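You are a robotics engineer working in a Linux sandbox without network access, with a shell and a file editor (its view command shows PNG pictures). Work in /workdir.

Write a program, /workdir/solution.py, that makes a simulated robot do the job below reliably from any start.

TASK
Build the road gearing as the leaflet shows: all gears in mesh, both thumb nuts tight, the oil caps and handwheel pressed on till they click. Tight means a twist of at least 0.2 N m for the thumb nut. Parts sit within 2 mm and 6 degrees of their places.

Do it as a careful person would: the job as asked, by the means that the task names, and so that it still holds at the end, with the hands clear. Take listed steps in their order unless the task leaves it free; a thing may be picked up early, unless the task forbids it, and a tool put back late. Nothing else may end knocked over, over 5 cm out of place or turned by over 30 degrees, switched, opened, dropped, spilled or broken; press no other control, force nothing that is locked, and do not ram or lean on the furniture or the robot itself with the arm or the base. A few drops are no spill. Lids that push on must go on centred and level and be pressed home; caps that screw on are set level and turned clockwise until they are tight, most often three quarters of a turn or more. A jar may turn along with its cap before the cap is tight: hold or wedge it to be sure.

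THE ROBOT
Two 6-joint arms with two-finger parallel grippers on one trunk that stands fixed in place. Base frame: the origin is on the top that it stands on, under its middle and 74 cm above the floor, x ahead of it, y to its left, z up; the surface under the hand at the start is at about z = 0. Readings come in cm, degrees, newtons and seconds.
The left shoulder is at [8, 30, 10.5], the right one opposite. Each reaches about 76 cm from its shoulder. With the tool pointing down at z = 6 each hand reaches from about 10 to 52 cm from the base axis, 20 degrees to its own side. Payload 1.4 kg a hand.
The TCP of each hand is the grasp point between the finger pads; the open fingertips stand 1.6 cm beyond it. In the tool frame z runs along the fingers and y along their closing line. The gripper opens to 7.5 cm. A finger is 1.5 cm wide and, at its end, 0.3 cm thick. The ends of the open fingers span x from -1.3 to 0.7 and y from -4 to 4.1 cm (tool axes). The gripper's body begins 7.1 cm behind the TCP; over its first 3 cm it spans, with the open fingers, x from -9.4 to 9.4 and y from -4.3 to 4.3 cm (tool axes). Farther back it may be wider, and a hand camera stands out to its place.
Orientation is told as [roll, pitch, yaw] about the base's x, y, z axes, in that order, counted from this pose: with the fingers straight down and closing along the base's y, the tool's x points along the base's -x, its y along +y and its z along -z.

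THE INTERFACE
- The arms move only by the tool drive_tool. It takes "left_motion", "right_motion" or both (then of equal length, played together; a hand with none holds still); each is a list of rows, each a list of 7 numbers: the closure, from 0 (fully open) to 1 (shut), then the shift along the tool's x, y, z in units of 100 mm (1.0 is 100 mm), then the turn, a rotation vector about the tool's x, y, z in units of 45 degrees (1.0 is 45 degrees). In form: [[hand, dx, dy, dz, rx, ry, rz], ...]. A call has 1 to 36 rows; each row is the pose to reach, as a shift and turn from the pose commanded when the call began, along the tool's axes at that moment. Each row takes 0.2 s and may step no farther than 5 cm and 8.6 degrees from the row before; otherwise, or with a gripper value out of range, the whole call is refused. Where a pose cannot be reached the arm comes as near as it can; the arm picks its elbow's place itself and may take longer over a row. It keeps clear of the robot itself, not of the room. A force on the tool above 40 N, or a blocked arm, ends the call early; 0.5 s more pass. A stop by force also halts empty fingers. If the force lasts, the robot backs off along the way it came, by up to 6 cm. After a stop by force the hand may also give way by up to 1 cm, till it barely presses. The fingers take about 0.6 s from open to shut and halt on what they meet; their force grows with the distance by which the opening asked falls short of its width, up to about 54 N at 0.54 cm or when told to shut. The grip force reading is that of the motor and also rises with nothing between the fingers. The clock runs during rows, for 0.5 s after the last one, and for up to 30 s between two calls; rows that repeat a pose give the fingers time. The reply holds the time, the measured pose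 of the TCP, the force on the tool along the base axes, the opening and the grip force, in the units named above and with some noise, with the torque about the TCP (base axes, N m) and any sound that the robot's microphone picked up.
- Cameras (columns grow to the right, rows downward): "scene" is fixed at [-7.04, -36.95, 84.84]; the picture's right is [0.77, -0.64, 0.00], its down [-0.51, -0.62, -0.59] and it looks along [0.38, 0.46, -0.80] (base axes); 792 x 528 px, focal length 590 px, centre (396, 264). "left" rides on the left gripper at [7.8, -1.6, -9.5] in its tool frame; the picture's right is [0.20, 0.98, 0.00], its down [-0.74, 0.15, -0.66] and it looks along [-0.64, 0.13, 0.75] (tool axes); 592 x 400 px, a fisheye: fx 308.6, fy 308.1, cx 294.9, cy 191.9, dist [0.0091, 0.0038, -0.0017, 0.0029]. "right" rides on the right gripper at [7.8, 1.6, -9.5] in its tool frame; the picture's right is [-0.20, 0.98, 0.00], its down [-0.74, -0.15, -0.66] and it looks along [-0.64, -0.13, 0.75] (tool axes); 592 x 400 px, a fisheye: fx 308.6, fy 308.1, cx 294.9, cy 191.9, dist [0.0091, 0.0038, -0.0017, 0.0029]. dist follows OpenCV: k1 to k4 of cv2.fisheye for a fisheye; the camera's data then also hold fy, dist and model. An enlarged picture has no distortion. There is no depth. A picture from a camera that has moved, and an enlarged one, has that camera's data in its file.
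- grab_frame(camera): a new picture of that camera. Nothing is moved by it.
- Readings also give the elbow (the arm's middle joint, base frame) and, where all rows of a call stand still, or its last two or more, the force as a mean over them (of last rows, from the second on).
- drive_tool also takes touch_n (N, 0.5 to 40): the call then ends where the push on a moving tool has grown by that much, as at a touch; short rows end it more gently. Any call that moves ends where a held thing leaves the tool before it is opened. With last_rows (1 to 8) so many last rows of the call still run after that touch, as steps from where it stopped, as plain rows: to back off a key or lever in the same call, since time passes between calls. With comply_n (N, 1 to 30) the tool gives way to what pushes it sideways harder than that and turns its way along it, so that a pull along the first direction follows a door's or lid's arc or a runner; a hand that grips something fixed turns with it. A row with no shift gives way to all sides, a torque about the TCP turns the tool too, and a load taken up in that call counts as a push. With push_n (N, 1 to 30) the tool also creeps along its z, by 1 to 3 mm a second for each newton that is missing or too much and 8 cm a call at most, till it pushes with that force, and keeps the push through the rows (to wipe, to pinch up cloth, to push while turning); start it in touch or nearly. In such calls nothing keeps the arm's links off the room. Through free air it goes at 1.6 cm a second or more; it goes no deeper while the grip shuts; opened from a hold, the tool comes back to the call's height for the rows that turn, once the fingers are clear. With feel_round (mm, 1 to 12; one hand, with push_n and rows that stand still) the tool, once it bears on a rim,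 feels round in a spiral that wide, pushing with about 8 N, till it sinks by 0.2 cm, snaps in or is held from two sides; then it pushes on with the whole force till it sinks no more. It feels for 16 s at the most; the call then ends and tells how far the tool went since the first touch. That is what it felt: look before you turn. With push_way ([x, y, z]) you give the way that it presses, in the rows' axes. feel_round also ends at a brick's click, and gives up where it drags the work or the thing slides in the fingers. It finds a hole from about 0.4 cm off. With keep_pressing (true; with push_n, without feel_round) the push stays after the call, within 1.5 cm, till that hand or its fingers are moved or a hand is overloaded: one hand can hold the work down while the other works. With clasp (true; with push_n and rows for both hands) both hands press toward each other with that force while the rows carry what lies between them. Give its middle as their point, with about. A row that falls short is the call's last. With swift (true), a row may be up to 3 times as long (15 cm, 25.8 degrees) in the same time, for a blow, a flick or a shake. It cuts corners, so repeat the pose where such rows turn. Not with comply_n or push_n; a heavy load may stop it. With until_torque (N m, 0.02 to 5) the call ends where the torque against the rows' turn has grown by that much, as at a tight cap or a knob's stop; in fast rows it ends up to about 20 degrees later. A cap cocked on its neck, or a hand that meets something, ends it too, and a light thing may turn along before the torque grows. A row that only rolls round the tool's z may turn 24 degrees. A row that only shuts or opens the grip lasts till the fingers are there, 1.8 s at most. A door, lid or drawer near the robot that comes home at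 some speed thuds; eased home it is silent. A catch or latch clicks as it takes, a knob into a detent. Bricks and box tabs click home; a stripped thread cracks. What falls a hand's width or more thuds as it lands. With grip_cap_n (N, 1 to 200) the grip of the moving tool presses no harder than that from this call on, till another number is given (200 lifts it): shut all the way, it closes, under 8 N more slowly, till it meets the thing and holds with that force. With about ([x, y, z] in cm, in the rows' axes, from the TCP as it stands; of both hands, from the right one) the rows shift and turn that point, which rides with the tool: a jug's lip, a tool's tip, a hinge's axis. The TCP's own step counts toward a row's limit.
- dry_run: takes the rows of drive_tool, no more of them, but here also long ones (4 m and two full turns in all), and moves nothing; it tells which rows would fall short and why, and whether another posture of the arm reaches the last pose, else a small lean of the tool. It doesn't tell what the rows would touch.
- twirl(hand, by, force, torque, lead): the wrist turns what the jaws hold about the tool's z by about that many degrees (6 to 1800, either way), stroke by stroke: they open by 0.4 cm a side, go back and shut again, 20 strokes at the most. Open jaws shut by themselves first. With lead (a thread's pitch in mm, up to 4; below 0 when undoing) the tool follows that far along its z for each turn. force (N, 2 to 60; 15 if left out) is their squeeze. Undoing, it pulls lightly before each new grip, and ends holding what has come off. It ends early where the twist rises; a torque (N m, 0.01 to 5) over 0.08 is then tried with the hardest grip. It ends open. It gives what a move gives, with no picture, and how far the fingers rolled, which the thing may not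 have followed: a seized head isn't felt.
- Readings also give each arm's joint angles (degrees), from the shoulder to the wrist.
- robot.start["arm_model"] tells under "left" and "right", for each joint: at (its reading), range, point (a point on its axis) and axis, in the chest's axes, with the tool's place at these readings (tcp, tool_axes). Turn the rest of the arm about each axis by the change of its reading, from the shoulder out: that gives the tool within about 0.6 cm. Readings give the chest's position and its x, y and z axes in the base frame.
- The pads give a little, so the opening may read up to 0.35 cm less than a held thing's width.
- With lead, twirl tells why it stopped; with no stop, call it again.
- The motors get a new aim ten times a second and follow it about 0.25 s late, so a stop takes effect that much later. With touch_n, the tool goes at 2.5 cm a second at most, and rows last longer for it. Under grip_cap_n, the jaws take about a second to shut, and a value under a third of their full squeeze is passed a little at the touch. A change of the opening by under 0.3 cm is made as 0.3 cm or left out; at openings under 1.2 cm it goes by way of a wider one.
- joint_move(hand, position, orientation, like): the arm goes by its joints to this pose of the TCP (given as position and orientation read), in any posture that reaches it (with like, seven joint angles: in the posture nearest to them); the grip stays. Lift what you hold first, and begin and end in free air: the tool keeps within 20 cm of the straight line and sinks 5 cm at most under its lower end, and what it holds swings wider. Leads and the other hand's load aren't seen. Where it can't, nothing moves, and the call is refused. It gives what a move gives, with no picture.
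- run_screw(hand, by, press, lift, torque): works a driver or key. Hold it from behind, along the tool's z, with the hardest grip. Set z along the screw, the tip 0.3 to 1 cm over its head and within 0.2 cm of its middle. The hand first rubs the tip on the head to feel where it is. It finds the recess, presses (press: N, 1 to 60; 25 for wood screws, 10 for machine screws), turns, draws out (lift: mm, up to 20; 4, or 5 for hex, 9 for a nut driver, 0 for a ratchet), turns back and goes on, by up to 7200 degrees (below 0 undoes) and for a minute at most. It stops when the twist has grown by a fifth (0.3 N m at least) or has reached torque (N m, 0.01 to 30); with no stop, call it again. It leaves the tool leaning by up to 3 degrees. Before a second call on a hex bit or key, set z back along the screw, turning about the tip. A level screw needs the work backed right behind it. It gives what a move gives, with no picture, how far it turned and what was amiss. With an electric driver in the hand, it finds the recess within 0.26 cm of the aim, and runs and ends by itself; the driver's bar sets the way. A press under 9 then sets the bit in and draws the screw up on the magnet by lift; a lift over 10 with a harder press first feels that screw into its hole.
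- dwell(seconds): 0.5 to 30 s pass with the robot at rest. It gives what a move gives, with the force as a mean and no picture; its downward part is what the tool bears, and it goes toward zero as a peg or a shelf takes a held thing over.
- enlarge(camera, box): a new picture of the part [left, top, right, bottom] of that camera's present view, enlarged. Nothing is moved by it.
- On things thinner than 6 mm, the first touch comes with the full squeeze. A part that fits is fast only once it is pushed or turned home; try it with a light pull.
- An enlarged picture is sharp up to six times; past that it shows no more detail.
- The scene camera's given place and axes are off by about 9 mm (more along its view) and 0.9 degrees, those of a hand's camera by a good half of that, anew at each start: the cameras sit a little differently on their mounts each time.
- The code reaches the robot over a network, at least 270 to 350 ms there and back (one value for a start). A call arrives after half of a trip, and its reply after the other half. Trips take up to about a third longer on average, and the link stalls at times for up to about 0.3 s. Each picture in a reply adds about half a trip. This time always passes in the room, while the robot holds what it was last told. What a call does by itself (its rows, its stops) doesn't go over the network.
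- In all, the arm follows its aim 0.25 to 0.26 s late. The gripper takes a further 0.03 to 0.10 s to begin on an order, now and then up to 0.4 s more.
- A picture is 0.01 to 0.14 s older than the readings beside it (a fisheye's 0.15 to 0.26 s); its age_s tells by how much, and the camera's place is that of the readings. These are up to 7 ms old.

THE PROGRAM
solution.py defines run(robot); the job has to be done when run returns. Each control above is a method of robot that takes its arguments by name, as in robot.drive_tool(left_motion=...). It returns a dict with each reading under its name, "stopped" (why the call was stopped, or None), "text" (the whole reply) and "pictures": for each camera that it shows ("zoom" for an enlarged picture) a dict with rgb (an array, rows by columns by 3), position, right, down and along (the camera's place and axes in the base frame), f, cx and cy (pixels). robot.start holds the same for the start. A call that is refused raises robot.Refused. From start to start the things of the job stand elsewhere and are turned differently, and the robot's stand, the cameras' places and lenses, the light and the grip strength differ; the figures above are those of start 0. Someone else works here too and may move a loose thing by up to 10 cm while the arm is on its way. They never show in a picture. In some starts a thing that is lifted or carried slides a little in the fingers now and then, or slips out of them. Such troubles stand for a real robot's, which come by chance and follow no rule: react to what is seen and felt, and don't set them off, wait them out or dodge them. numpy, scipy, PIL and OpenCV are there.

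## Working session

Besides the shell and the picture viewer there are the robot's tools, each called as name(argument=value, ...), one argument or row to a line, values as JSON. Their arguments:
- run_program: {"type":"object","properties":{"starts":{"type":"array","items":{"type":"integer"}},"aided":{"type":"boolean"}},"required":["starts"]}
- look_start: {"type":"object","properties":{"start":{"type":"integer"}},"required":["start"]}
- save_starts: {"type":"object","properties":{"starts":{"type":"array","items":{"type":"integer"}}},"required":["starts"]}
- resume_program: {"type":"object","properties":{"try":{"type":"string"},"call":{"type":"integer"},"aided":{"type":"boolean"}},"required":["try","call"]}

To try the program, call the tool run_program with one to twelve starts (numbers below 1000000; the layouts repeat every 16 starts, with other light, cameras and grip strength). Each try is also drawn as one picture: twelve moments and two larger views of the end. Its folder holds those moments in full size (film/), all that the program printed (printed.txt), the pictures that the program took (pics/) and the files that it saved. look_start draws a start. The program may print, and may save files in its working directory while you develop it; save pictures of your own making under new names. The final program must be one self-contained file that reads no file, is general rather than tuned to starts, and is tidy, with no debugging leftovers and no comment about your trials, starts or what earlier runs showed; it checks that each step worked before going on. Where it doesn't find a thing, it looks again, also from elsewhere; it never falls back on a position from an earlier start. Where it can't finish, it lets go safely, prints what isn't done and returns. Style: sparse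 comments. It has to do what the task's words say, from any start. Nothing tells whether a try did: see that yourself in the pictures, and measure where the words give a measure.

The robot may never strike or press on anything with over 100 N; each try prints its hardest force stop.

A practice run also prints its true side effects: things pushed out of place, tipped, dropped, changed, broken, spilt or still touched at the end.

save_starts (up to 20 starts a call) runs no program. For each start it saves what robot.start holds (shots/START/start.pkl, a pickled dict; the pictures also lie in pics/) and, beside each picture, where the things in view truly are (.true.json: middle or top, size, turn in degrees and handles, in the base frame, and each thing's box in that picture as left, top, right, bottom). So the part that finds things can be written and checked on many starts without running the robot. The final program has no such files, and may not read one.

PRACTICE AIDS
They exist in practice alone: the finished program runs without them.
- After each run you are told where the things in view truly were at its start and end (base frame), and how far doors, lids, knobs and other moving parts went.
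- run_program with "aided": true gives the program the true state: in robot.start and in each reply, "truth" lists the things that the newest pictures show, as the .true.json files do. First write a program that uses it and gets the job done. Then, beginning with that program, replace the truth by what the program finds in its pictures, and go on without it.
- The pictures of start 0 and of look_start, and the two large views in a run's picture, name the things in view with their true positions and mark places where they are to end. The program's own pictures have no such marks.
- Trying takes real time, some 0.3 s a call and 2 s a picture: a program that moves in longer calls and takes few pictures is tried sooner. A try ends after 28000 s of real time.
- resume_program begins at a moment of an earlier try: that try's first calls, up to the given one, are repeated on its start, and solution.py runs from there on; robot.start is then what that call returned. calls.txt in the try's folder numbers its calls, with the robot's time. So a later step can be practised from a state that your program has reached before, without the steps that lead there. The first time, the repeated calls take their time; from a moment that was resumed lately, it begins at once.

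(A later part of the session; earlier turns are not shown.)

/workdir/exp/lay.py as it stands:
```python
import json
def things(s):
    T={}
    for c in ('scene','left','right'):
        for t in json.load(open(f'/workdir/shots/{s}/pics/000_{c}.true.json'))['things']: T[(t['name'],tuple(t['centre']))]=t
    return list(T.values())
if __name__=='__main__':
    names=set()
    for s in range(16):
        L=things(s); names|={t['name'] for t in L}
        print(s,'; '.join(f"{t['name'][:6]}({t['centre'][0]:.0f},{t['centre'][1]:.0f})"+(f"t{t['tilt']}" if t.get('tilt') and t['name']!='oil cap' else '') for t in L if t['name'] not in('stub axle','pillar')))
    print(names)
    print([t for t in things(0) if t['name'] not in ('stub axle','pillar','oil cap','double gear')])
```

```bash
cd /workdir && ls && ls src && diff -rq src bak/src_p
```

```text
__pycache__
bak
dev.py
dev0.py
e1
e5
exp
final
lb
lg
lt
mk
pics
py
resume.txt
runs
shots
show
sm
solution.py
src
start0
tools.py
v
10_math.py
20_kin.py
25_solid.py
30_view.py
40_bed.py
45_parts.py
50_arm.py
55_plan.py
57_chart.py
58_bench.py
59_stray.py
60_hands.py
70_job.py
base0.py
cam.py
kin0.py
Files src/59_stray.py and bak/src_p/59_stray.py differ
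Files src/70_job.py and bak/src_p/70_job.py differ
```

```bash
cd /workdir && cp -r src bak/src_q && diff -r bak/src_p src | grep -v pyc | head -50; cat resume.txt; ./mk exp/full.py && timeout 400 ./py exp/t1.py 0 6 9 15 | grep END; ./final; wc solution.py
```

```text
diff -r bak/src_p/59_stray.py src/59_stray.py
119a120
>         propped |= X[..., 2].min(-1) > PLATE[2] + 0.5
125c126,128
<         return np.min([odd] + [np.maximum(norm(apply(poses - T, self.kind.skin)).mean(-1) - 0.65, -0.08) for T in self.homes], 0)
---
>         from_homes = [norm(apply(poses - T, self.kind.skin)).mean(-1) - 0.5 for T in self.homes]
>         # An axle in its hole mirrors the wood, and so shows less than other parts.
>         return np.min([odd] + [np.maximum(off, 0) - 0.12 * (self.kind is AXLE) for off in from_homes], 0)
diff -r bak/src_p/70_job.py src/70_job.py
134c134
<         within = min(0.67 * up, 0.42)
---
>         within = min(0.58 * up, 0.42)
137c137
<             if off[2] > -min(0.3 * up, 0.45) or norm(off[:2]) > 0.3 - 0.3 * off[2]:
---
>             if off[2] > -min(0.42 * up, 0.45) or norm(off[:2]) > 0.3 - 0.3 * off[2]:
/workdir/runs/036_start239/state_14.pkl 1622 14.7 -13.5
/workdir/runs/036_start225/state_11.pkl 812 7.3 0
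END ALL DONE t 1374.4 calls 602
END ALL DONE t 1565.5 calls 665
END ALL DONE t 1455.0 calls 620
END ALL DONE t 1453.3 calls 625
once: ['run', '__add__']
undefined: set() lines 3009 widest 132
  3009  19927 153746 solution.py
```

run_program(
  starts=[272,273,278,283],
)

```text
start 272: the program ran to its end; ended at 1794 s after 860 calls; force stops 0; side effects: none; picture: runs/045_start272/film.png
truly, at the start (base frame, cm): stub axle middle [34.5, -11.8, 3.7], turned -90.0 degrees; stub axle middle [34.5, -16.0, 3.7], turned -90.0 degrees; stub axle middle [34.5, -20.2, 3.7], turned -90.0 degrees; pinion shaft middle [55.7, -19.8, 4.1], turned 64.0 degrees; short spacer middle [32.8, -2.9, 0.5], turned 36.0 degrees; tall spacer middle [40.0, 39.3, 1.0], turned -167.0 degrees; double gear middle [22.1, 37.8, 1.6], turned 169.0 degrees; double gear middle [33.8, 31.3, 1.6], turned -95.0 degrees; final drive gear middle [44.0, 24.8, 1.1], turned -85.0 degrees; bearing bridge middle [36.5, 9.4, 1.9], turned -90.0 degrees; pillar middle [28.5, -12.5, 4.6], turned -90.0 degrees; pillar middle [28.5, -19.5, 4.6], turned -90.0 degrees; thumb nut middle [45.6, 12.7, 0.7], turned 88.0 degrees; thumb nut middle [42.0, 2.5, 0.7], turned -104.0 degrees; oil cap middle [16.7, -10.7, 0.9], turned -137.0 degrees; oil cap middle [12.7, -21.2, 0.9], turned 28.0 degrees
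truly, at the end (base frame, cm): pinion shaft middle [25.5, 17.7, 6.2], turned 103.0 degrees; double gear middle [25.4, 7.4, 6.2], turned 34.0 degrees; double gear middle [25.4, 12.5, 5.2], turned 161.0 degrees; final drive gear middle [25.4, 2.3, 6.7], turned 24.0 degrees; bearing bridge middle [25.5, 9.4, 8.5], turned -90.0 degrees; pillar middle [25.5, 22.0, 5.2], turned -31.0 degrees; pillar middle [25.5, -3.2, 5.2], turned -15.0 degrees; thumb nut middle [25.5, -3.2, 9.3], turned 79.0 degrees; thumb nut middle [25.5, 22.0, 9.3], turned 129.0 degrees; oil cap middle [25.5, 12.5, 9.7], turned -104.0 degrees; oil cap middle [25.5, 2.3, 9.7], turned 11.0 degrees; oil cap middle [25.5, 7.4, 9.7], turned -33.0 degrees; handwheel middle [25.5, 17.7, 10.1], turned -116.0 degrees; flywheel middle [26.5, 63.6, 6.1], turned 90.0 degrees; end cap middle [39.5, 64.8, 4.4], turned 90.0 degrees; spoke middle [22.6, -60.0, 1.8], turned -90.0 degrees

start 273: the program ran to its end; ended at 1871 s after 865 calls; force stops 0; side effects: none; picture: runs/045_start273/film.png
truly, at the start (base frame, cm): stub axle middle [34.5, -11.8, 3.7], turned -90.0 degrees; stub axle middle [34.5, -16.0, 3.7], turned -90.0 degrees; stub axle middle [34.5, -20.2, 3.7], turned -90.0 degrees; pinion shaft middle [9.2, -17.7, 4.1], turned 61.0 degrees; short spacer middle [10.3, 16.6, 0.5], turned 14.0 degrees; tall spacer middle [34.5, 46.7, 1.0], turned 71.0 degrees; double gear middle [30.4, 31.7, 1.6], turned -109.0 degrees; double gear middle [17.6, 33.1, 1.6], turned 12.0 degrees; final drive gear middle [42.7, 26.0, 1.1], turned -103.0 degrees; bearing bridge middle [39.9, 6.4, 1.5], turned -108.0 degrees; pillar middle [28.5, -12.5, 4.6], turned -90.0 degrees; pillar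 middle [28.5, -19.5, 4.6], turned -90.0 degrees; thumb nut middle [43.1, 7.0, 0.7], turned -92.0 degrees; thumb nut middle [39.4, -27.6, 0.7], turned 155.0 degrees; oil cap middle [24.7, -29.8, 0.9], turned -40.0 degrees; oil cap middle [30.9, -28.5, 0.9], turned -169.0 degrees
truly, at the end (base frame, cm): pinion shaft middle [25.5, 17.7, 6.2], turned -132.0 degrees; double gear middle [25.5, 12.5, 5.2], turned 121.0 degrees; double gear middle [25.5, 7.4, 6.2], turned 154.0 degrees; final drive gear middle [25.5, 2.3, 6.7], turned -168.0 degrees; bearing bridge middle [25.5, 9.4, 8.5], turned -90.0 degrees; pillar middle [25.5, 22.0, 5.2], turned -30.0 degrees; pillar middle [25.5, -3.1, 5.2], turned 60.0 degrees; thumb nut middle [25.5, 22.0, 9.3], turned -55.0 degrees; thumb nut middle [25.5, -3.2, 9.3], turned 14.0 degrees; oil cap middle [25.5, 12.5, 9.7], turned -37.0 degrees; oil cap middle [25.5, 7.4, 9.7], turned -32.0 degrees; oil cap middle [25.5, 2.3, 9.7], turned 56.0 degrees; handwheel middle [25.5, 17.7, 10.1], turned -132.0 degrees; end cap middle [39.5, 64.8, 4.4], turned 90.0 degrees; spoke middle [22.6, -60.0, 1.8], turned -90.0 degrees; spoke middle [19.0, -60.0, 1.8], turned -90.0 degrees

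start 278: the program ran to its end; ended at 2096 s after 968 calls; force stops 0; side effects: none; picture: runs/045_start278/film.png
truly, at the start (base frame, cm): stub axle middle [34.5, -21.8, 3.7], turned -90.0 degrees; stub axle middle [34.5, -26.0, 3.7], turned -90.0 degrees; stub axle middle [34.5, -30.2, 3.7], turned -90.0 degrees; pinion shaft middle [11.6, -14.7, 1.3], turned 71.0 degrees; short spacer middle [43.5, 4.1, 0.5], turned -10.0 degrees; tall spacer middle [15.7, -10.2, 1.0], turned -113.0 degrees; double gear middle [20.1, 29.1, 1.6], turned 71.0 degrees; double gear middle [30.8, 33.4, 1.6], turned -10.0 degrees; final drive gear middle [42.4, 24.6, 1.1], turned -100.0 degrees; bearing bridge middle [34.5, 4.3, 1.6], turned 81.0 degrees; pillar middle [28.5, -22.5, 4.6], turned -90.0 degrees; pillar middle [28.5, -29.5, 4.6], turned -90.0 degrees; thumb nut middle [7.1, 7.0, 0.7], turned 60.0 degrees; thumb nut middle [45.9, -6.0, 0.7], turned -87.0 degrees; oil cap middle [34.9, -17.5, 0.9], turned -152.0 degrees; oil cap middle [53.5, -24.6, 0.9], turned -14.0 degrees
truly, at the end (base frame, cm): double gear middle [25.5, -2.6, 6.2], turned 23.0 degrees; double gear middle [25.5, 2.5, 5.2], turned -142.0 degrees; final drive gear middle [25.5, -7.7, 6.7], turned -177.0 degrees; bearing bridge middle [25.5, -0.6, 8.5], turned -90.0 degrees; thumb nut middle [25.5, -13.2, 9.3], turned -129.0 degrees; thumb nut middle [25.5, 12.0, 9.3], turned 28.0 degrees; oil cap middle [25.5, -2.6, 9.7], turned 33.0 degrees; oil cap middle [25.5, -7.7, 9.7], turned 89.0 degrees; oil cap middle [25.5, 2.5, 9.7], turned -23.0 degrees; handwheel middle [25.5, 7.7, 10.1], turned -146.0 degrees; flywheel middle [26.5, 53.6, 6.1], turned 90.0 degrees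; end cap middle [39.5, 54.8, 4.4], turned 90.0 degrees; spoke middle [22.6, -70.0, 1.8], turned -90.0 degrees; spoke middle [19.0, -70.0, 1.8], turned -90.0 degrees; spoke middle [15.4, -70.0, 1.8], turned -90.0 degrees; spoke middle [11.8, -70.0, 1.8], turned -90.0 degrees

start 283: the program ran to its end; ended at 2002 s after 973 calls; force stops 0; side effects: none; picture: runs/045_start283/film.png
truly, at the start (base frame, cm): stub axle middle [34.5, -21.8, 3.7], turned -90.0 degrees; stub axle middle [34.5, -26.0, 3.7], turned -90.0 degrees; stub axle middle [34.5, -30.2, 3.7], turned -90.0 degrees; pinion shaft middle [6.9, -9.7, 1.4], turned -165.0 degrees; short spacer middle [36.3, 19.2, 0.5], turned 66.0 degrees; tall spacer middle [41.0, 7.4, 1.0], turned -87.0 degrees; double gear middle [4.6, 12.9, 1.6], turned -138.0 degrees; double gear middle [42.1, 30.9, 1.6], turned 50.0 degrees; final drive gear middle [11.1, -4.8, 1.1], turned 121.0 degrees; bearing bridge middle [34.6, -3.4, 1.5], turned 96.0 degrees; pillar middle [28.5, -22.5, 4.6], turned -90.0 degrees; pillar middle [28.5, -29.5, 4.6], turned -90.0 degrees; thumb nut middle [15.7, -19.3, 0.7], turned 106.0 degrees; thumb nut middle [9.8, -13.5, 0.7], turned 106.0 degrees; oil cap middle [14.0, -32.7, 0.9], turned 132.0 degrees; oil cap middle [47.9, -23.7, 0.9], turned -91.0 degrees
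truly, at the end (base frame, cm): double gear middle [25.5, -2.5, 6.2], turned -93.0 degrees; double gear middle [25.5, 2.6, 5.2], turned 36.0 degrees; final drive gear middle [25.5, -7.7, 6.7], turned 53.0 degrees; bearing bridge middle [25.5, -0.6, 8.5], turned -90.0 degrees; pillar middle [25.5, -13.2, 5.2], turned 60.0 degrees; thumb nut middle [25.5, -13.2, 9.3], turned -101.0 degrees; thumb nut middle [25.5, 12.0, 9.3], turned 176.0 degrees; oil cap middle [25.5, -7.7, 9.7], turned 79.0 degrees; oil cap middle [25.5, -2.5, 9.7], turned 55.0 degrees; oil cap middle [25.5, 2.6, 9.7], turned -45.0 degrees; handwheel middle [25.5, 7.7, 10.1], turned -41.0 degrees; flywheel middle [26.5, 53.6, 6.1], turned 90.0 degrees; end cap middle [39.5, 54.8, 4.4], turned 90.0 degrees; spoke middle [22.6, -70.0, 1.8], turned -90.0 degrees; spoke middle [19.0, -70.0, 1.8], turned -90.0 degrees; spoke middle [15.4, -70.0, 1.8], turned -90.0 degrees
```

```bash
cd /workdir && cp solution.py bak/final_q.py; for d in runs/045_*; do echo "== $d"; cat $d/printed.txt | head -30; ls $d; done
```

```text
== runs/045_start272
calls.txt
film
film.png
pics
printed.txt
solution.py
== runs/045_start273
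calls.txt
film
film.png
pics
printed.txt
solution.py
== runs/045_start278
calls.txt
film
film.png
pics
printed.txt
solution.py
== runs/045_start283
calls.txt
film
film.png
pics
printed.txt
solution.py
```

View /workdir/runs/045_start283/film.png

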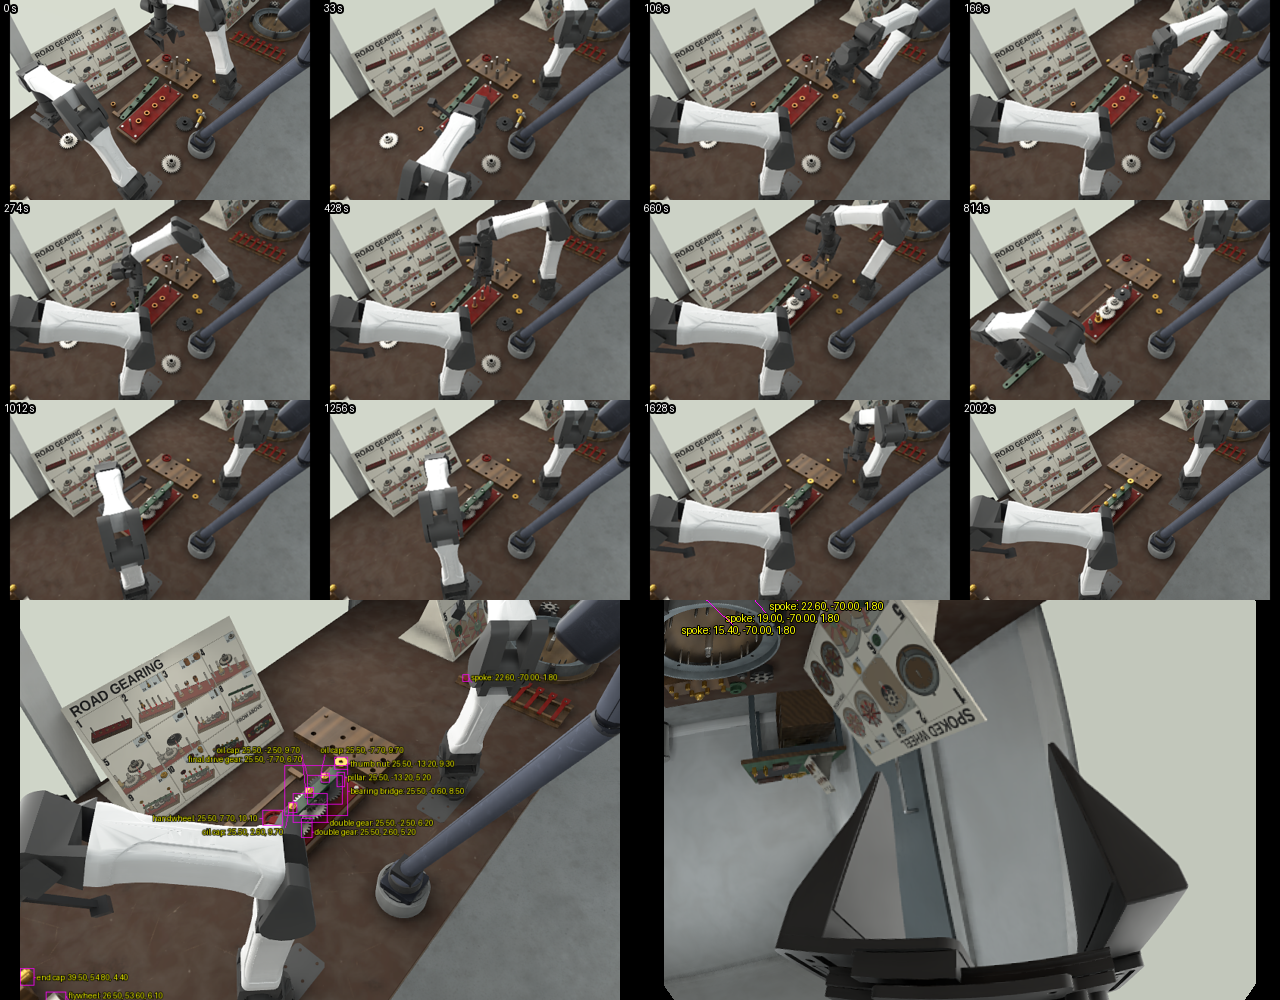

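```bash
cd /workdir && head -5 runs/045_start283/calls.txt | cut -c1-250; for d in runs/045_*; do echo "== $d"; awk '{print $2,$3,$4}' $d/calls.txt | sed 's/[0-9.]\+//g' | sort | uniq -c | sort -rn | head -8; grep -ciE "slip|left the|snap|thud" $d/calls.txt; done; ls runs/045_start283/pics | wc -l; ls runs/045_start283/pics | head -5; df -h /workdir | tail -1
```

```text
1 3.9 s drive_tool
2 8.0 s drive_tool
3 12.0 s drive_tool
4 13.2 s drive_tool
5 13.6 s grab_frame
== runs/045_start272
    660  s drive_tool
    101  s grab_frame
     99  s enlarge
0
== runs/045_start273
    666  s drive_tool
    104  s grab_frame
     95  s enlarge
0
== runs/045_start278
    718  s drive_tool
    132  s enlarge
    118  s grab_frame
0
== runs/045_start283
    742  s drive_tool
    117  s grab_frame
    114  s enlarge
0
468
000_left.json
000_left.png
000_right.json
000_right.png
000_scene.json
/dev/vda        252G   14G   68G  17% /
```

```bash
cd /workdir && cat src/70_job.py
```

```text
# ---------------------------------------------------------------- the job

THREAD_START, THREAD_LEAD, TIGHT = 9.3, 0.125, 0.3
FINGERTIP = np.array([0.03, 0.0, TIP])


def leaflet_seats():
    """The seats in the leaflet's order."""
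    return ([Seat(PINION, BUSH_Y[0], 2.06, 3.6)] + [Seat(AXLE, y, 2.0, 3.6) for y in BUSH_Y[1:]]
            + [Seat(SHORT, BUSH_Y[2], 3.6, 8.5), Seat(TALL, BUSH_Y[3], 3.6, 8.5)]
            + [Seat(kind, y, z, 8.5) for kind, y, z in zip((DOUBLE, DOUBLE, FINAL), BUSH_Y[1:], (3.6, 4.6, 5.6))]
            + [Seat(PILLAR, y, 2.6, STUD_TOP) for y in STUD_Y] + [Seat(BRIDGE, 0.0, 7.8, 10.15)]
            + [Seat(NUT, y, THREAD_START, STUD_TOP) for y in STUD_Y]
            + [Seat(WHEEL, BUSH_Y[0], 9.3, 10.2)] + [Seat(CAP, y, 8.73, 9.28) for y in BUSH_Y[1:]])


def about_seat(seat, G, turn, z):
    """Tool poses for the grasp G on a seat's part, turned and at the height z."""
    return pose(spin(EZ, turn), np.multiply.outer(z, EZ) + seat.y * EY) @ G


class Job(Hands):
    """Builds the gearing seat by seat."""

    def __init__(self, robot):
        super().__init__(robot)
        self.seats, self.tooth = leaflet_seats(), 0.0

    def loose(self, kind):
        return [p for p in self.parts if p.kind is kind and not p.seat]

    def laden(self):
        return next((arm for arm in self.arms if arm.load), None)

    def complete(self, seat):
        troubles = 0
        for _ in range(40):
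            try:
                if self.laden():
                    self.put_away(self.laden())
                elif seat.part is None:
                    self.advance(seat)
                elif seat.kind is NUT:
                    self.screw(seat)
                elif seat.kind in (WHEEL, CAP):
                    self.press(seat)
                else:
                    seat.done = True
            except (Trouble, ValueError, self.robot.Refused) as why:
                log('TROUBLE', why, '' if isinstance(why, Trouble) else traceback.format_exc())
                troubles += 3 if seat.kind in self.missing() and 'found' in str(why) else 1
                self.recover(seat)
                if troubles >= 12:
                    raise Trouble(str(why)) from why
            if seat.done:
                for arm in self.arms:
                    arm.shunned, arm.caution = [], CAUTION
                return
        raise Trouble(f'the {seat.kind.name} could not be brought to its place')

    def advance(self, seat):
        """Makes one move toward filling a seat."""
        kind, parts, lost, self.lost = seat.kind, self.loose(seat.kind), self.lost, None
        unsure = [p for p in parts if (lies(kind, p.T) or p.tumbled) and not p.sure]
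        if not parts and kind not in self.missing():
            self.tell_apart(kind)
        elif not parts or lost in self.missing():
            self.search(lost if parts else kind)
            if kind in self.missing() and not self.loose(kind):
                raise Trouble(f'the {kind.name} is not to be found')
            for part in self.loose(kind):
                if np.allclose(part.T, seat.T):
                    self.confirm(self.active(), seat, part)
        elif unsure:
            self.inspect(unsure[0])
        else:
            plan = self.plan(parts, seat)
            if plan is None:
                self.forget(parts[0])
                raise Trouble(f'there is no way to take the {kind.name}')
            log('MOUNT' if plan.seat else 'RELAY', plan.part.kind.name, seat.y, plan.arm.name, 'cost', plan.cost, 'from', plan.part.centre, 'to', plan.goal if plan.goal is None else plan.goal[:3, 3], 'slant', np.arccos(-np.array([S[2, 2] for S in (plan.pick, plan.place) if S is not None]).clip(-1, 1)) / DEG, 't', self.robot.t)
            if not self.fetch(plan):
                return
            if plan.seat:
                self.insert(plan)
            elif plan.goal is not None:
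                self.set_down(plan.arm, plan.goal, plan.place)

    def tell_apart(self, kind):
        """Looks which of its too many look-alikes is a part of this kind."""
        doubles = self.loose(RIVAL[kind])
        for double in doubles:
            double.sure = False
            self.inspect(double)
            if self.loose(kind):
                return
        self.forget(doubles[-1])
        self.last_seen[kind] = self.last_seen[RIVAL[kind]]
        raise Trouble(f'the {kind.name} cannot be told from the {RIVAL[kind].name}')

    def insert(self, plan):
        """Puts the load into its seat."""
        arm, part, seat, like = plan.arm, plan.part, plan.seat, plan.place
        kind, up = seat.kind, seat.entry - seat.z
        points = [[0, y, 0] for y in STUD_Y] if kind is BRIDGE else [[0, 0, 0]]
        mate = (12 * (-np.pi / 2 - self.tooth) - np.pi) / 28 + np.pi / 2 if kind in (DOUBLE, FINAL) else None
        if kind is NUT:
            G = inv(seat.T) @ like
            start, end = self.stroke(arm, seat, G, (0.0, up + 1.5))
            like = about_seat(seat, G, start, seat.z)
        self.go(arm, arm.inverse(shifted(like, (up + 1.5) * EZ)))
        arm.clicked = False
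        for attempt in range(10 if slanted(like) else 5):
            self.sight(arm)
            made_out = self.study_hold(arm)
            T = self.aimed(arm, seat.T, like, mate)
            if not made_out or arm.hold[2, 2] > 0.5 or not room(arm, arm.inverse(T)[None], self.solid(), arm.gap)[0] > -0.35:
                raise Trouble(f'the {kind.name} has shifted too far in the fingers')
            if attempt > 1 and (slanted(like) or kind is BRIDGE):
                T = shifted(T, (0.12 if kind is BRIDGE else 0.06) * attempt ** 0.5 * ring(2.4 * attempt))
            if self.line_up(arm, shifted(T, (up + 0.35) * EZ), apply(arm.hold, points)):
                if self.start_thread(arm, seat, T, start - end, attempt) if kind is NUT else self.engage(arm, seat, T, attempt):
                    break
            arm.move(shifted(T, max(up + 0.9, (arm.T - T)[2, 3] + 0.5) * EZ), pace=1.0, learn=0)
        else:
            raise Trouble(f'the {kind.name} does not go on')
        self.let_go(arm, seat.T @ pose(spin(EZ, heading((arm.T @ arm.hold)[:3, 0]))), up + 1.5)
        self.confirm(arm, seat, part)
        seat.done = arm.clicked and kind in (WHEEL, CAP)

    def engage(self, arm, seat, T, attempt):
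        """Lowers the load into its seat, wiggling it where it catches. True if it got there."""
        up = seat.entry - seat.z
        within = min(0.58 * up, 0.42)
        if slanted(T):
            off = self.peck(arm, shifted(T, up * EZ))
            if off[2] > -min(0.42 * up, 0.45) or norm(off[:2]) > 0.3 - 0.3 * off[2]:
                return False
            T = shifted(T, off * [1, 1, 0])
        left = self.lower(arm, T, within)
        for k in range(4 if seat.kind is BRIDGE else 2):
            if within < left < up + 0.6:
                self.wiggle(arm, shifted(T, (left - 0.35) * EZ), 0.25 + 0.05 * attempt + 0.1 * k)
                left = self.lower(arm, T, within)
        if seat.kind is BRIDGE and -0.1 < left <= within:
            self.wiggle(arm, shifted(T, -0.3 * EZ), 0.1)
        if left <= within and up < 2:
            # The hand may also have sunk because the part gave way in the fingers.
            self.study_hold(arm)
            off = (arm.T @ arm.hold - seat.T)[:3, 3]
            return norm(off[:2]) < 0.5 and off[2] < within + 0.35
        return left <= within

    def peck(self, arm, T):
        """Pushes the load plumb down at T, where a slanted hand would else slide off. Gives how far from there it ends."""
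        arm.sink(shifted(T, -0.2 * EZ), 0.25, learn=0)
        log('  touch', ((arm.T - T) @ arm.hold)[:3, 3], arm.get('contact_force'))
        arm.lean(arm.read_joints(arm.command), arm.hold[:3, 3], np.minimum(np.arange(1, 9) * 0.45, 2.7))
        log('  peck', ((arm.T - T) @ arm.hold)[:3, 3], arm.get('contact_force'))
        return ((arm.T - T) @ arm.hold)[:3, 3]

    def confirm(self, arm, seat, part):
        """Looks whether a part sits in its seat. One that doesn't counts as loose again."""
        kind, seat.part, part.seat = seat.kind, None, None
        for again in (False, True):
            if again:
                arm = self.stand_over(part.centre, 24 if kind is BRIDGE else 16, shun=[(arm.T @ arm.mount())[:3, 3]])
            self.open_wide(arm)
            self.sight(arm)
            view = self.close_view(arm, kind, part.T, 1.5)
            blocked = self.blocker(view, part)
            fit = locate(view, kind, part.T, [0.2, 0.2, 1.0 if again else 0.6, 0, 0, 0],
                         [0.08, 0.08, 0.5, 0.04, 0.04, 0.003], blocked)
            off, tilt = fit.T[:3, 3] - seat.T[:3, 3], angle_between(fit.T[:3, 2], EZ)
            note('placed', view, kind, fit)
            log('  placed', off, 'tilt', tilt / DEG, fit.score)
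            if (fit.score > kind.likely and norm(off[:2]) < 0.35 and (-0.9 if kind is NUT else -0.4) < off[2] < 0.35
                    and tilt * max(kind.extent, 4) < 0.45):
                break
        else:
            if fit.score <= kind.likely and kind.extent < 2:
                fit = locate(view, kind, part.T, [0.6, 0.6, 0.8, 0.45, 0.45, 0], [0.4, 0.4, 0.6, 0.3, 0.3, 0.003],
                             blocked, effort=5000)
                note('cocked', view, kind, fit)
            part.T, part.sure, part.tumbled = fit.T, False, part.tumbled or kind is BRIDGE
            if fit.score <= kind.likely:
                self.forget(part)
            raise Trouble(f'the {kind.name} is not in its place')
        seat.part, part.seat, part.tumbled = part, seat, False
        part.T = seat.T if kind is BRIDGE else seat.T @ pose(spin(EZ, heading(fit.T[:3, 0])), (kind is NUT) * off[2] * EZ)
        if kind in (PINION, DOUBLE):
            self.tooth = heading(fit.T[:3, 0])
        if kind is DOUBLE:
            self.tooth += tooth_phase(view, fit.T, kind, kind.wheels[1], blocked)[0]

    def stroke(self, arm, seat, G, lifts):
        """The turns between which an arm can go farthest round a nut with the grasp G, clockwise."""
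        turns = around(72)
        poses = about_seat(seat, G, turns, np.full(72, seat.z - 0.7 * (seat.part is not None)))
        free = reach_costs(arm, poses, self.solid(seat.part), np.full(72, 3.7), lifts) < np.inf
        steady = np.abs(np.diff(arm.inverse(poses), axis=0, append=arm.inverse(poses[:1]))).max(1) < 20 * DEG
        runs = [np.cumprod(np.roll(free & np.roll(free, -1) & steady, -k)).sum() for k in range(72)]
        if not max(runs):
            raise Trouble(f'the {arm.name} hand cannot turn the {seat.kind.name}')
        return turns[np.argmax(runs)] + min(max(runs), 48) * turns[1], turns[np.argmax(runs)]

    def start_thread(self, arm, seat, T, by, attempt):
        """Sets the nut on its stud and turns it. True if the thread then holds against a light pull."""
        G = inv(seat.T) @ T
        self.lower(arm, T, 0.0, (5,))
        if attempt:
            self.wiggle(arm, shifted(arm.T, -0.3 * EZ), 0.15 + 0.05 * attempt)
        z = (arm.T @ arm.hold)[2, 3]
        arm.trace(about_seat(seat, G, np.linspace(0, -by, 100), np.full(100, min(z, seat.z + 0.1) - 0.3)), pace=2, learn=0, rest=2)
        before = arm.T
        arm.move(shifted(before, 0.8 * EZ), pace=0.4, learn=0, rest=2)
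        risen = (arm.T - before)[2, 3]
        log('  thread', z, (before @ arm.hold)[:3, 3] - seat.T[:3, 3], 'risen', risen, arm.get('contact_force'))
        if risen < 0.3:
            arm.move(before, pace=0.4, learn=0)
        else:
            arm.trace(about_seat(seat, G, np.linspace(-by, 0, 100), np.full(100, seat.entry + 0.8)), pace=2)
        return risen < 0.3

    def screw(self, seat):
        """Runs a nut down its stud stroke by stroke, and tightens it."""
        part, grasps, options = seat.part, grasps_of(NUT), []
        for arm, k in itertools.product(self.arms, np.flatnonzero((np.abs(grasps.pitch) <= 24) & (grasps.cost == 0))):
            with contextlib.suppress(Trouble):
                start, end = self.stroke(arm, seat, grasps.G[k], (0.0, 0.7, 3.5))
                options.append((start - end - abs(grasps.pitch[k]) * 2 * DEG, arm, grasps.G[k], start, end))
        if not options:
            raise Trouble('no hand can turn the thumb nut')
        _, arm, G, start, end = max(options, key=lambda o: o[0])
        log('SCREW', arm.name, (start - end) / DEG, 'slant', np.arccos(min(-G[2, 2], 1)) / DEG, 't', self.robot.t)
        arm.opening = 3.7
        self.go(arm, arm.inverse(about_seat(seat, G, (start + end) / 2, part.T[2, 3] + 2.8)))
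        self.sight(arm)
        z, middle, tight = part.T[2, 3], (start + end) / 2, False

        def swing(to, pace=2, sunk=0.0, **options):
            """Turns the tool about the stud. Gives why it stopped, if it did, and the turn that it has then."""
            def turn():
                return middle + wrap(heading((arm.T @ inv(G))[:3, 0]) - middle)
            return arm.trace(about_seat(seat, G, np.linspace(turn(), to, 100), np.full(100, z - sunk)), pace, **options), turn()
        arm.move(about_seat(seat, G, middle, z), pace=1.0, touch_n=8)
        for _ in range(int(12 * 2 * np.pi / (start - end))):
            swing(start)
            arm.grip(0, 30)
            if abs(arm.gap - NUT.width(1)) > 0.4:
                break
            stopped, turn = swing(end, sunk=0.15, learn=0, until_torque=0.15, rest=2)
            z = max(z - THREAD_LEAD * (start - turn) / (2 * np.pi), 8.6)
            log('  stroke', (start - turn) / DEG, z, (arm.T @ inv(G))[:3, 3] - [0, seat.y, 0], 'F', arm.get('contact_force'), 'M', arm.get('moment'))
            arm.grip(3.7)
            if stopped:
                swing(middle + 15 * DEG)
                tight = self.tighten(arm, about_seat(seat, G, middle + 15 * DEG, z), seat)
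            if tight:
                break
        arm.grip(3.7)
        arm.lift(3.0)
        part.T = pose(p=[0, seat.y, z])
        self.confirm(arm, seat, part)
        seat.done = tight and part.T[2, 3] < 8.85

    def tighten(self, arm, T, seat):
        """Twists a nut with the hardest grip from the tool pose T on. True if it takes the torque of a tight one."""
        def swing(a, b, **options):
            arm.trace(turned(T, seat.y * EY, EZ, -np.linspace(a, b, 30) * DEG), 0.3, learn=0, **options)
        arm.grip(0, 200)
        peak = 0.0
        for turn in range(4, 36, 4):
            swing(turn - 4, turn, rest=3)
            peak = max(peak, arm.get('moment')[2])
            log('  tighten', arm.get('moment'), arm.get('finger_force'))
            if peak > TIGHT + 0.07:
                break
        swing(turn, turn - 2)
        arm.grip(3.7)
        return peak > TIGHT

    def press(self, seat):
        """Pushes a part home with the fingertips, harder and harder till it clicks."""
        part, options = seat.part, []
        A = grid(around(24), np.arange(-12, 13, 6) * DEG, np.array([-8, 0, 8]) * DEG)
        R = spin(EZ, A[:, 0]) @ spin(EY, A[:, 1]) @ spin(EX, A[:, 2]) @ DOWN
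        poses = pose(R, apply(seat.T, seat.kind.height * EZ) - R @ FINGERTIP)
        for arm in self.arms:
            cost = reach_costs(arm, poses, self.solid(part), np.full(len(R), 0.5), (0.0, 2.5))
            for k in np.flatnonzero(cost < np.inf):
                q = arm.inverse(poses[k])
                strain = arm.strain(q, FINGERTIP, -30 * EZ)
                if arm.slack(q + strain) > 3 * DEG:
                    options.append((cost[k] + (norm(strain) + norm(A[k, 1:]) ** 2 / (8 * DEG)) / (8 * DEG), arm, poses[k]))
        if not options:
            raise Trouble(f'no hand can press on the {seat.kind.name}')
        cost, arm, T = min(options, key=lambda o: o[0])
        log('PRESS', seat.kind.name, arm.name, cost, 't', self.robot.t)
        arm.opening = 3.0
        self.go(arm, arm.inverse(shifted(T, 2.5 * EZ)))
        self.sight(arm)
        arm.grip(0.5, 60)
        arm.approach(shifted(T, 0.5 * EZ), FINGERTIP, 0.08)
        arm.sink(shifted(T, -0.2 * EZ), 0.3, learn=0, rest=2)
        q, arm.clicked = arm.read_joints(arm.command), False
        for force in range(4, 37, 4):
            stopped = arm.lean(q, FINGERTIP, [force - 3, force - 2, force - 1, force, force, force])
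            off = apply(arm.T, FINGERTIP) - apply(T, FINGERTIP)
            log('  lean', force, off, arm.get('contact_force'), arm.clicked)
            if stopped or arm.clicked or norm(off[:2]) > 0.5:
                break
        if not stopped:
            arm.lean(q, FINGERTIP, np.linspace(force, 0, 8))
        arm.move(shifted(T, 2.5 * EZ), learn=0)
        seat.presses += force == 36
        self.confirm(arm, seat, part)
        seat.done = arm.clicked or seat.presses == 2

    def recover(self, seat):
        """Gets the hands free and clear after a step that went wrong."""
        for arm in self.arms:
            with contextlib.suppress(Trouble, ValueError, self.robot.Refused):
                part, arm.load = arm.load, None
                if part:
                    arm.grip(0)
                    part.T = arm.T @ arm.hold
                if part and arm.gap > arm.held_gap - 0.5:
                    arm.load = part
                elif arm.opening == 0:
                    arm.grip(arm.gap + 1.2)
                self.rise(arm)
                if arm.load:
                    continue
                if part and part.kind is seat.kind and norm(part.T[:2, 3] - seat.T[:2, 3]) < 1:
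                    part.T = seat.T
                    self.confirm(arm, seat, part)
                elif part:
                    self.forget(part)

    def build(self):
        try:
            if self.cells is None:
                self.survey()
            for seat in self.seats:
                if not seat.done:
                    self.complete(seat)
        except (Trouble, ValueError, self.robot.Refused) as why:
            log('FAILED', traceback.format_exc())
            print(f'Stopped, as {why}. Not done:', ', '.join(seat.kind.name for seat in self.seats if not seat.done))
        for arm in self.arms * 3:
            with contextlib.suppress(Trouble, ValueError, self.robot.Refused):
                if arm.load:
                    self.put_away(arm)
                self.park(arm)


def run(robot):
    Job(robot).build()
```

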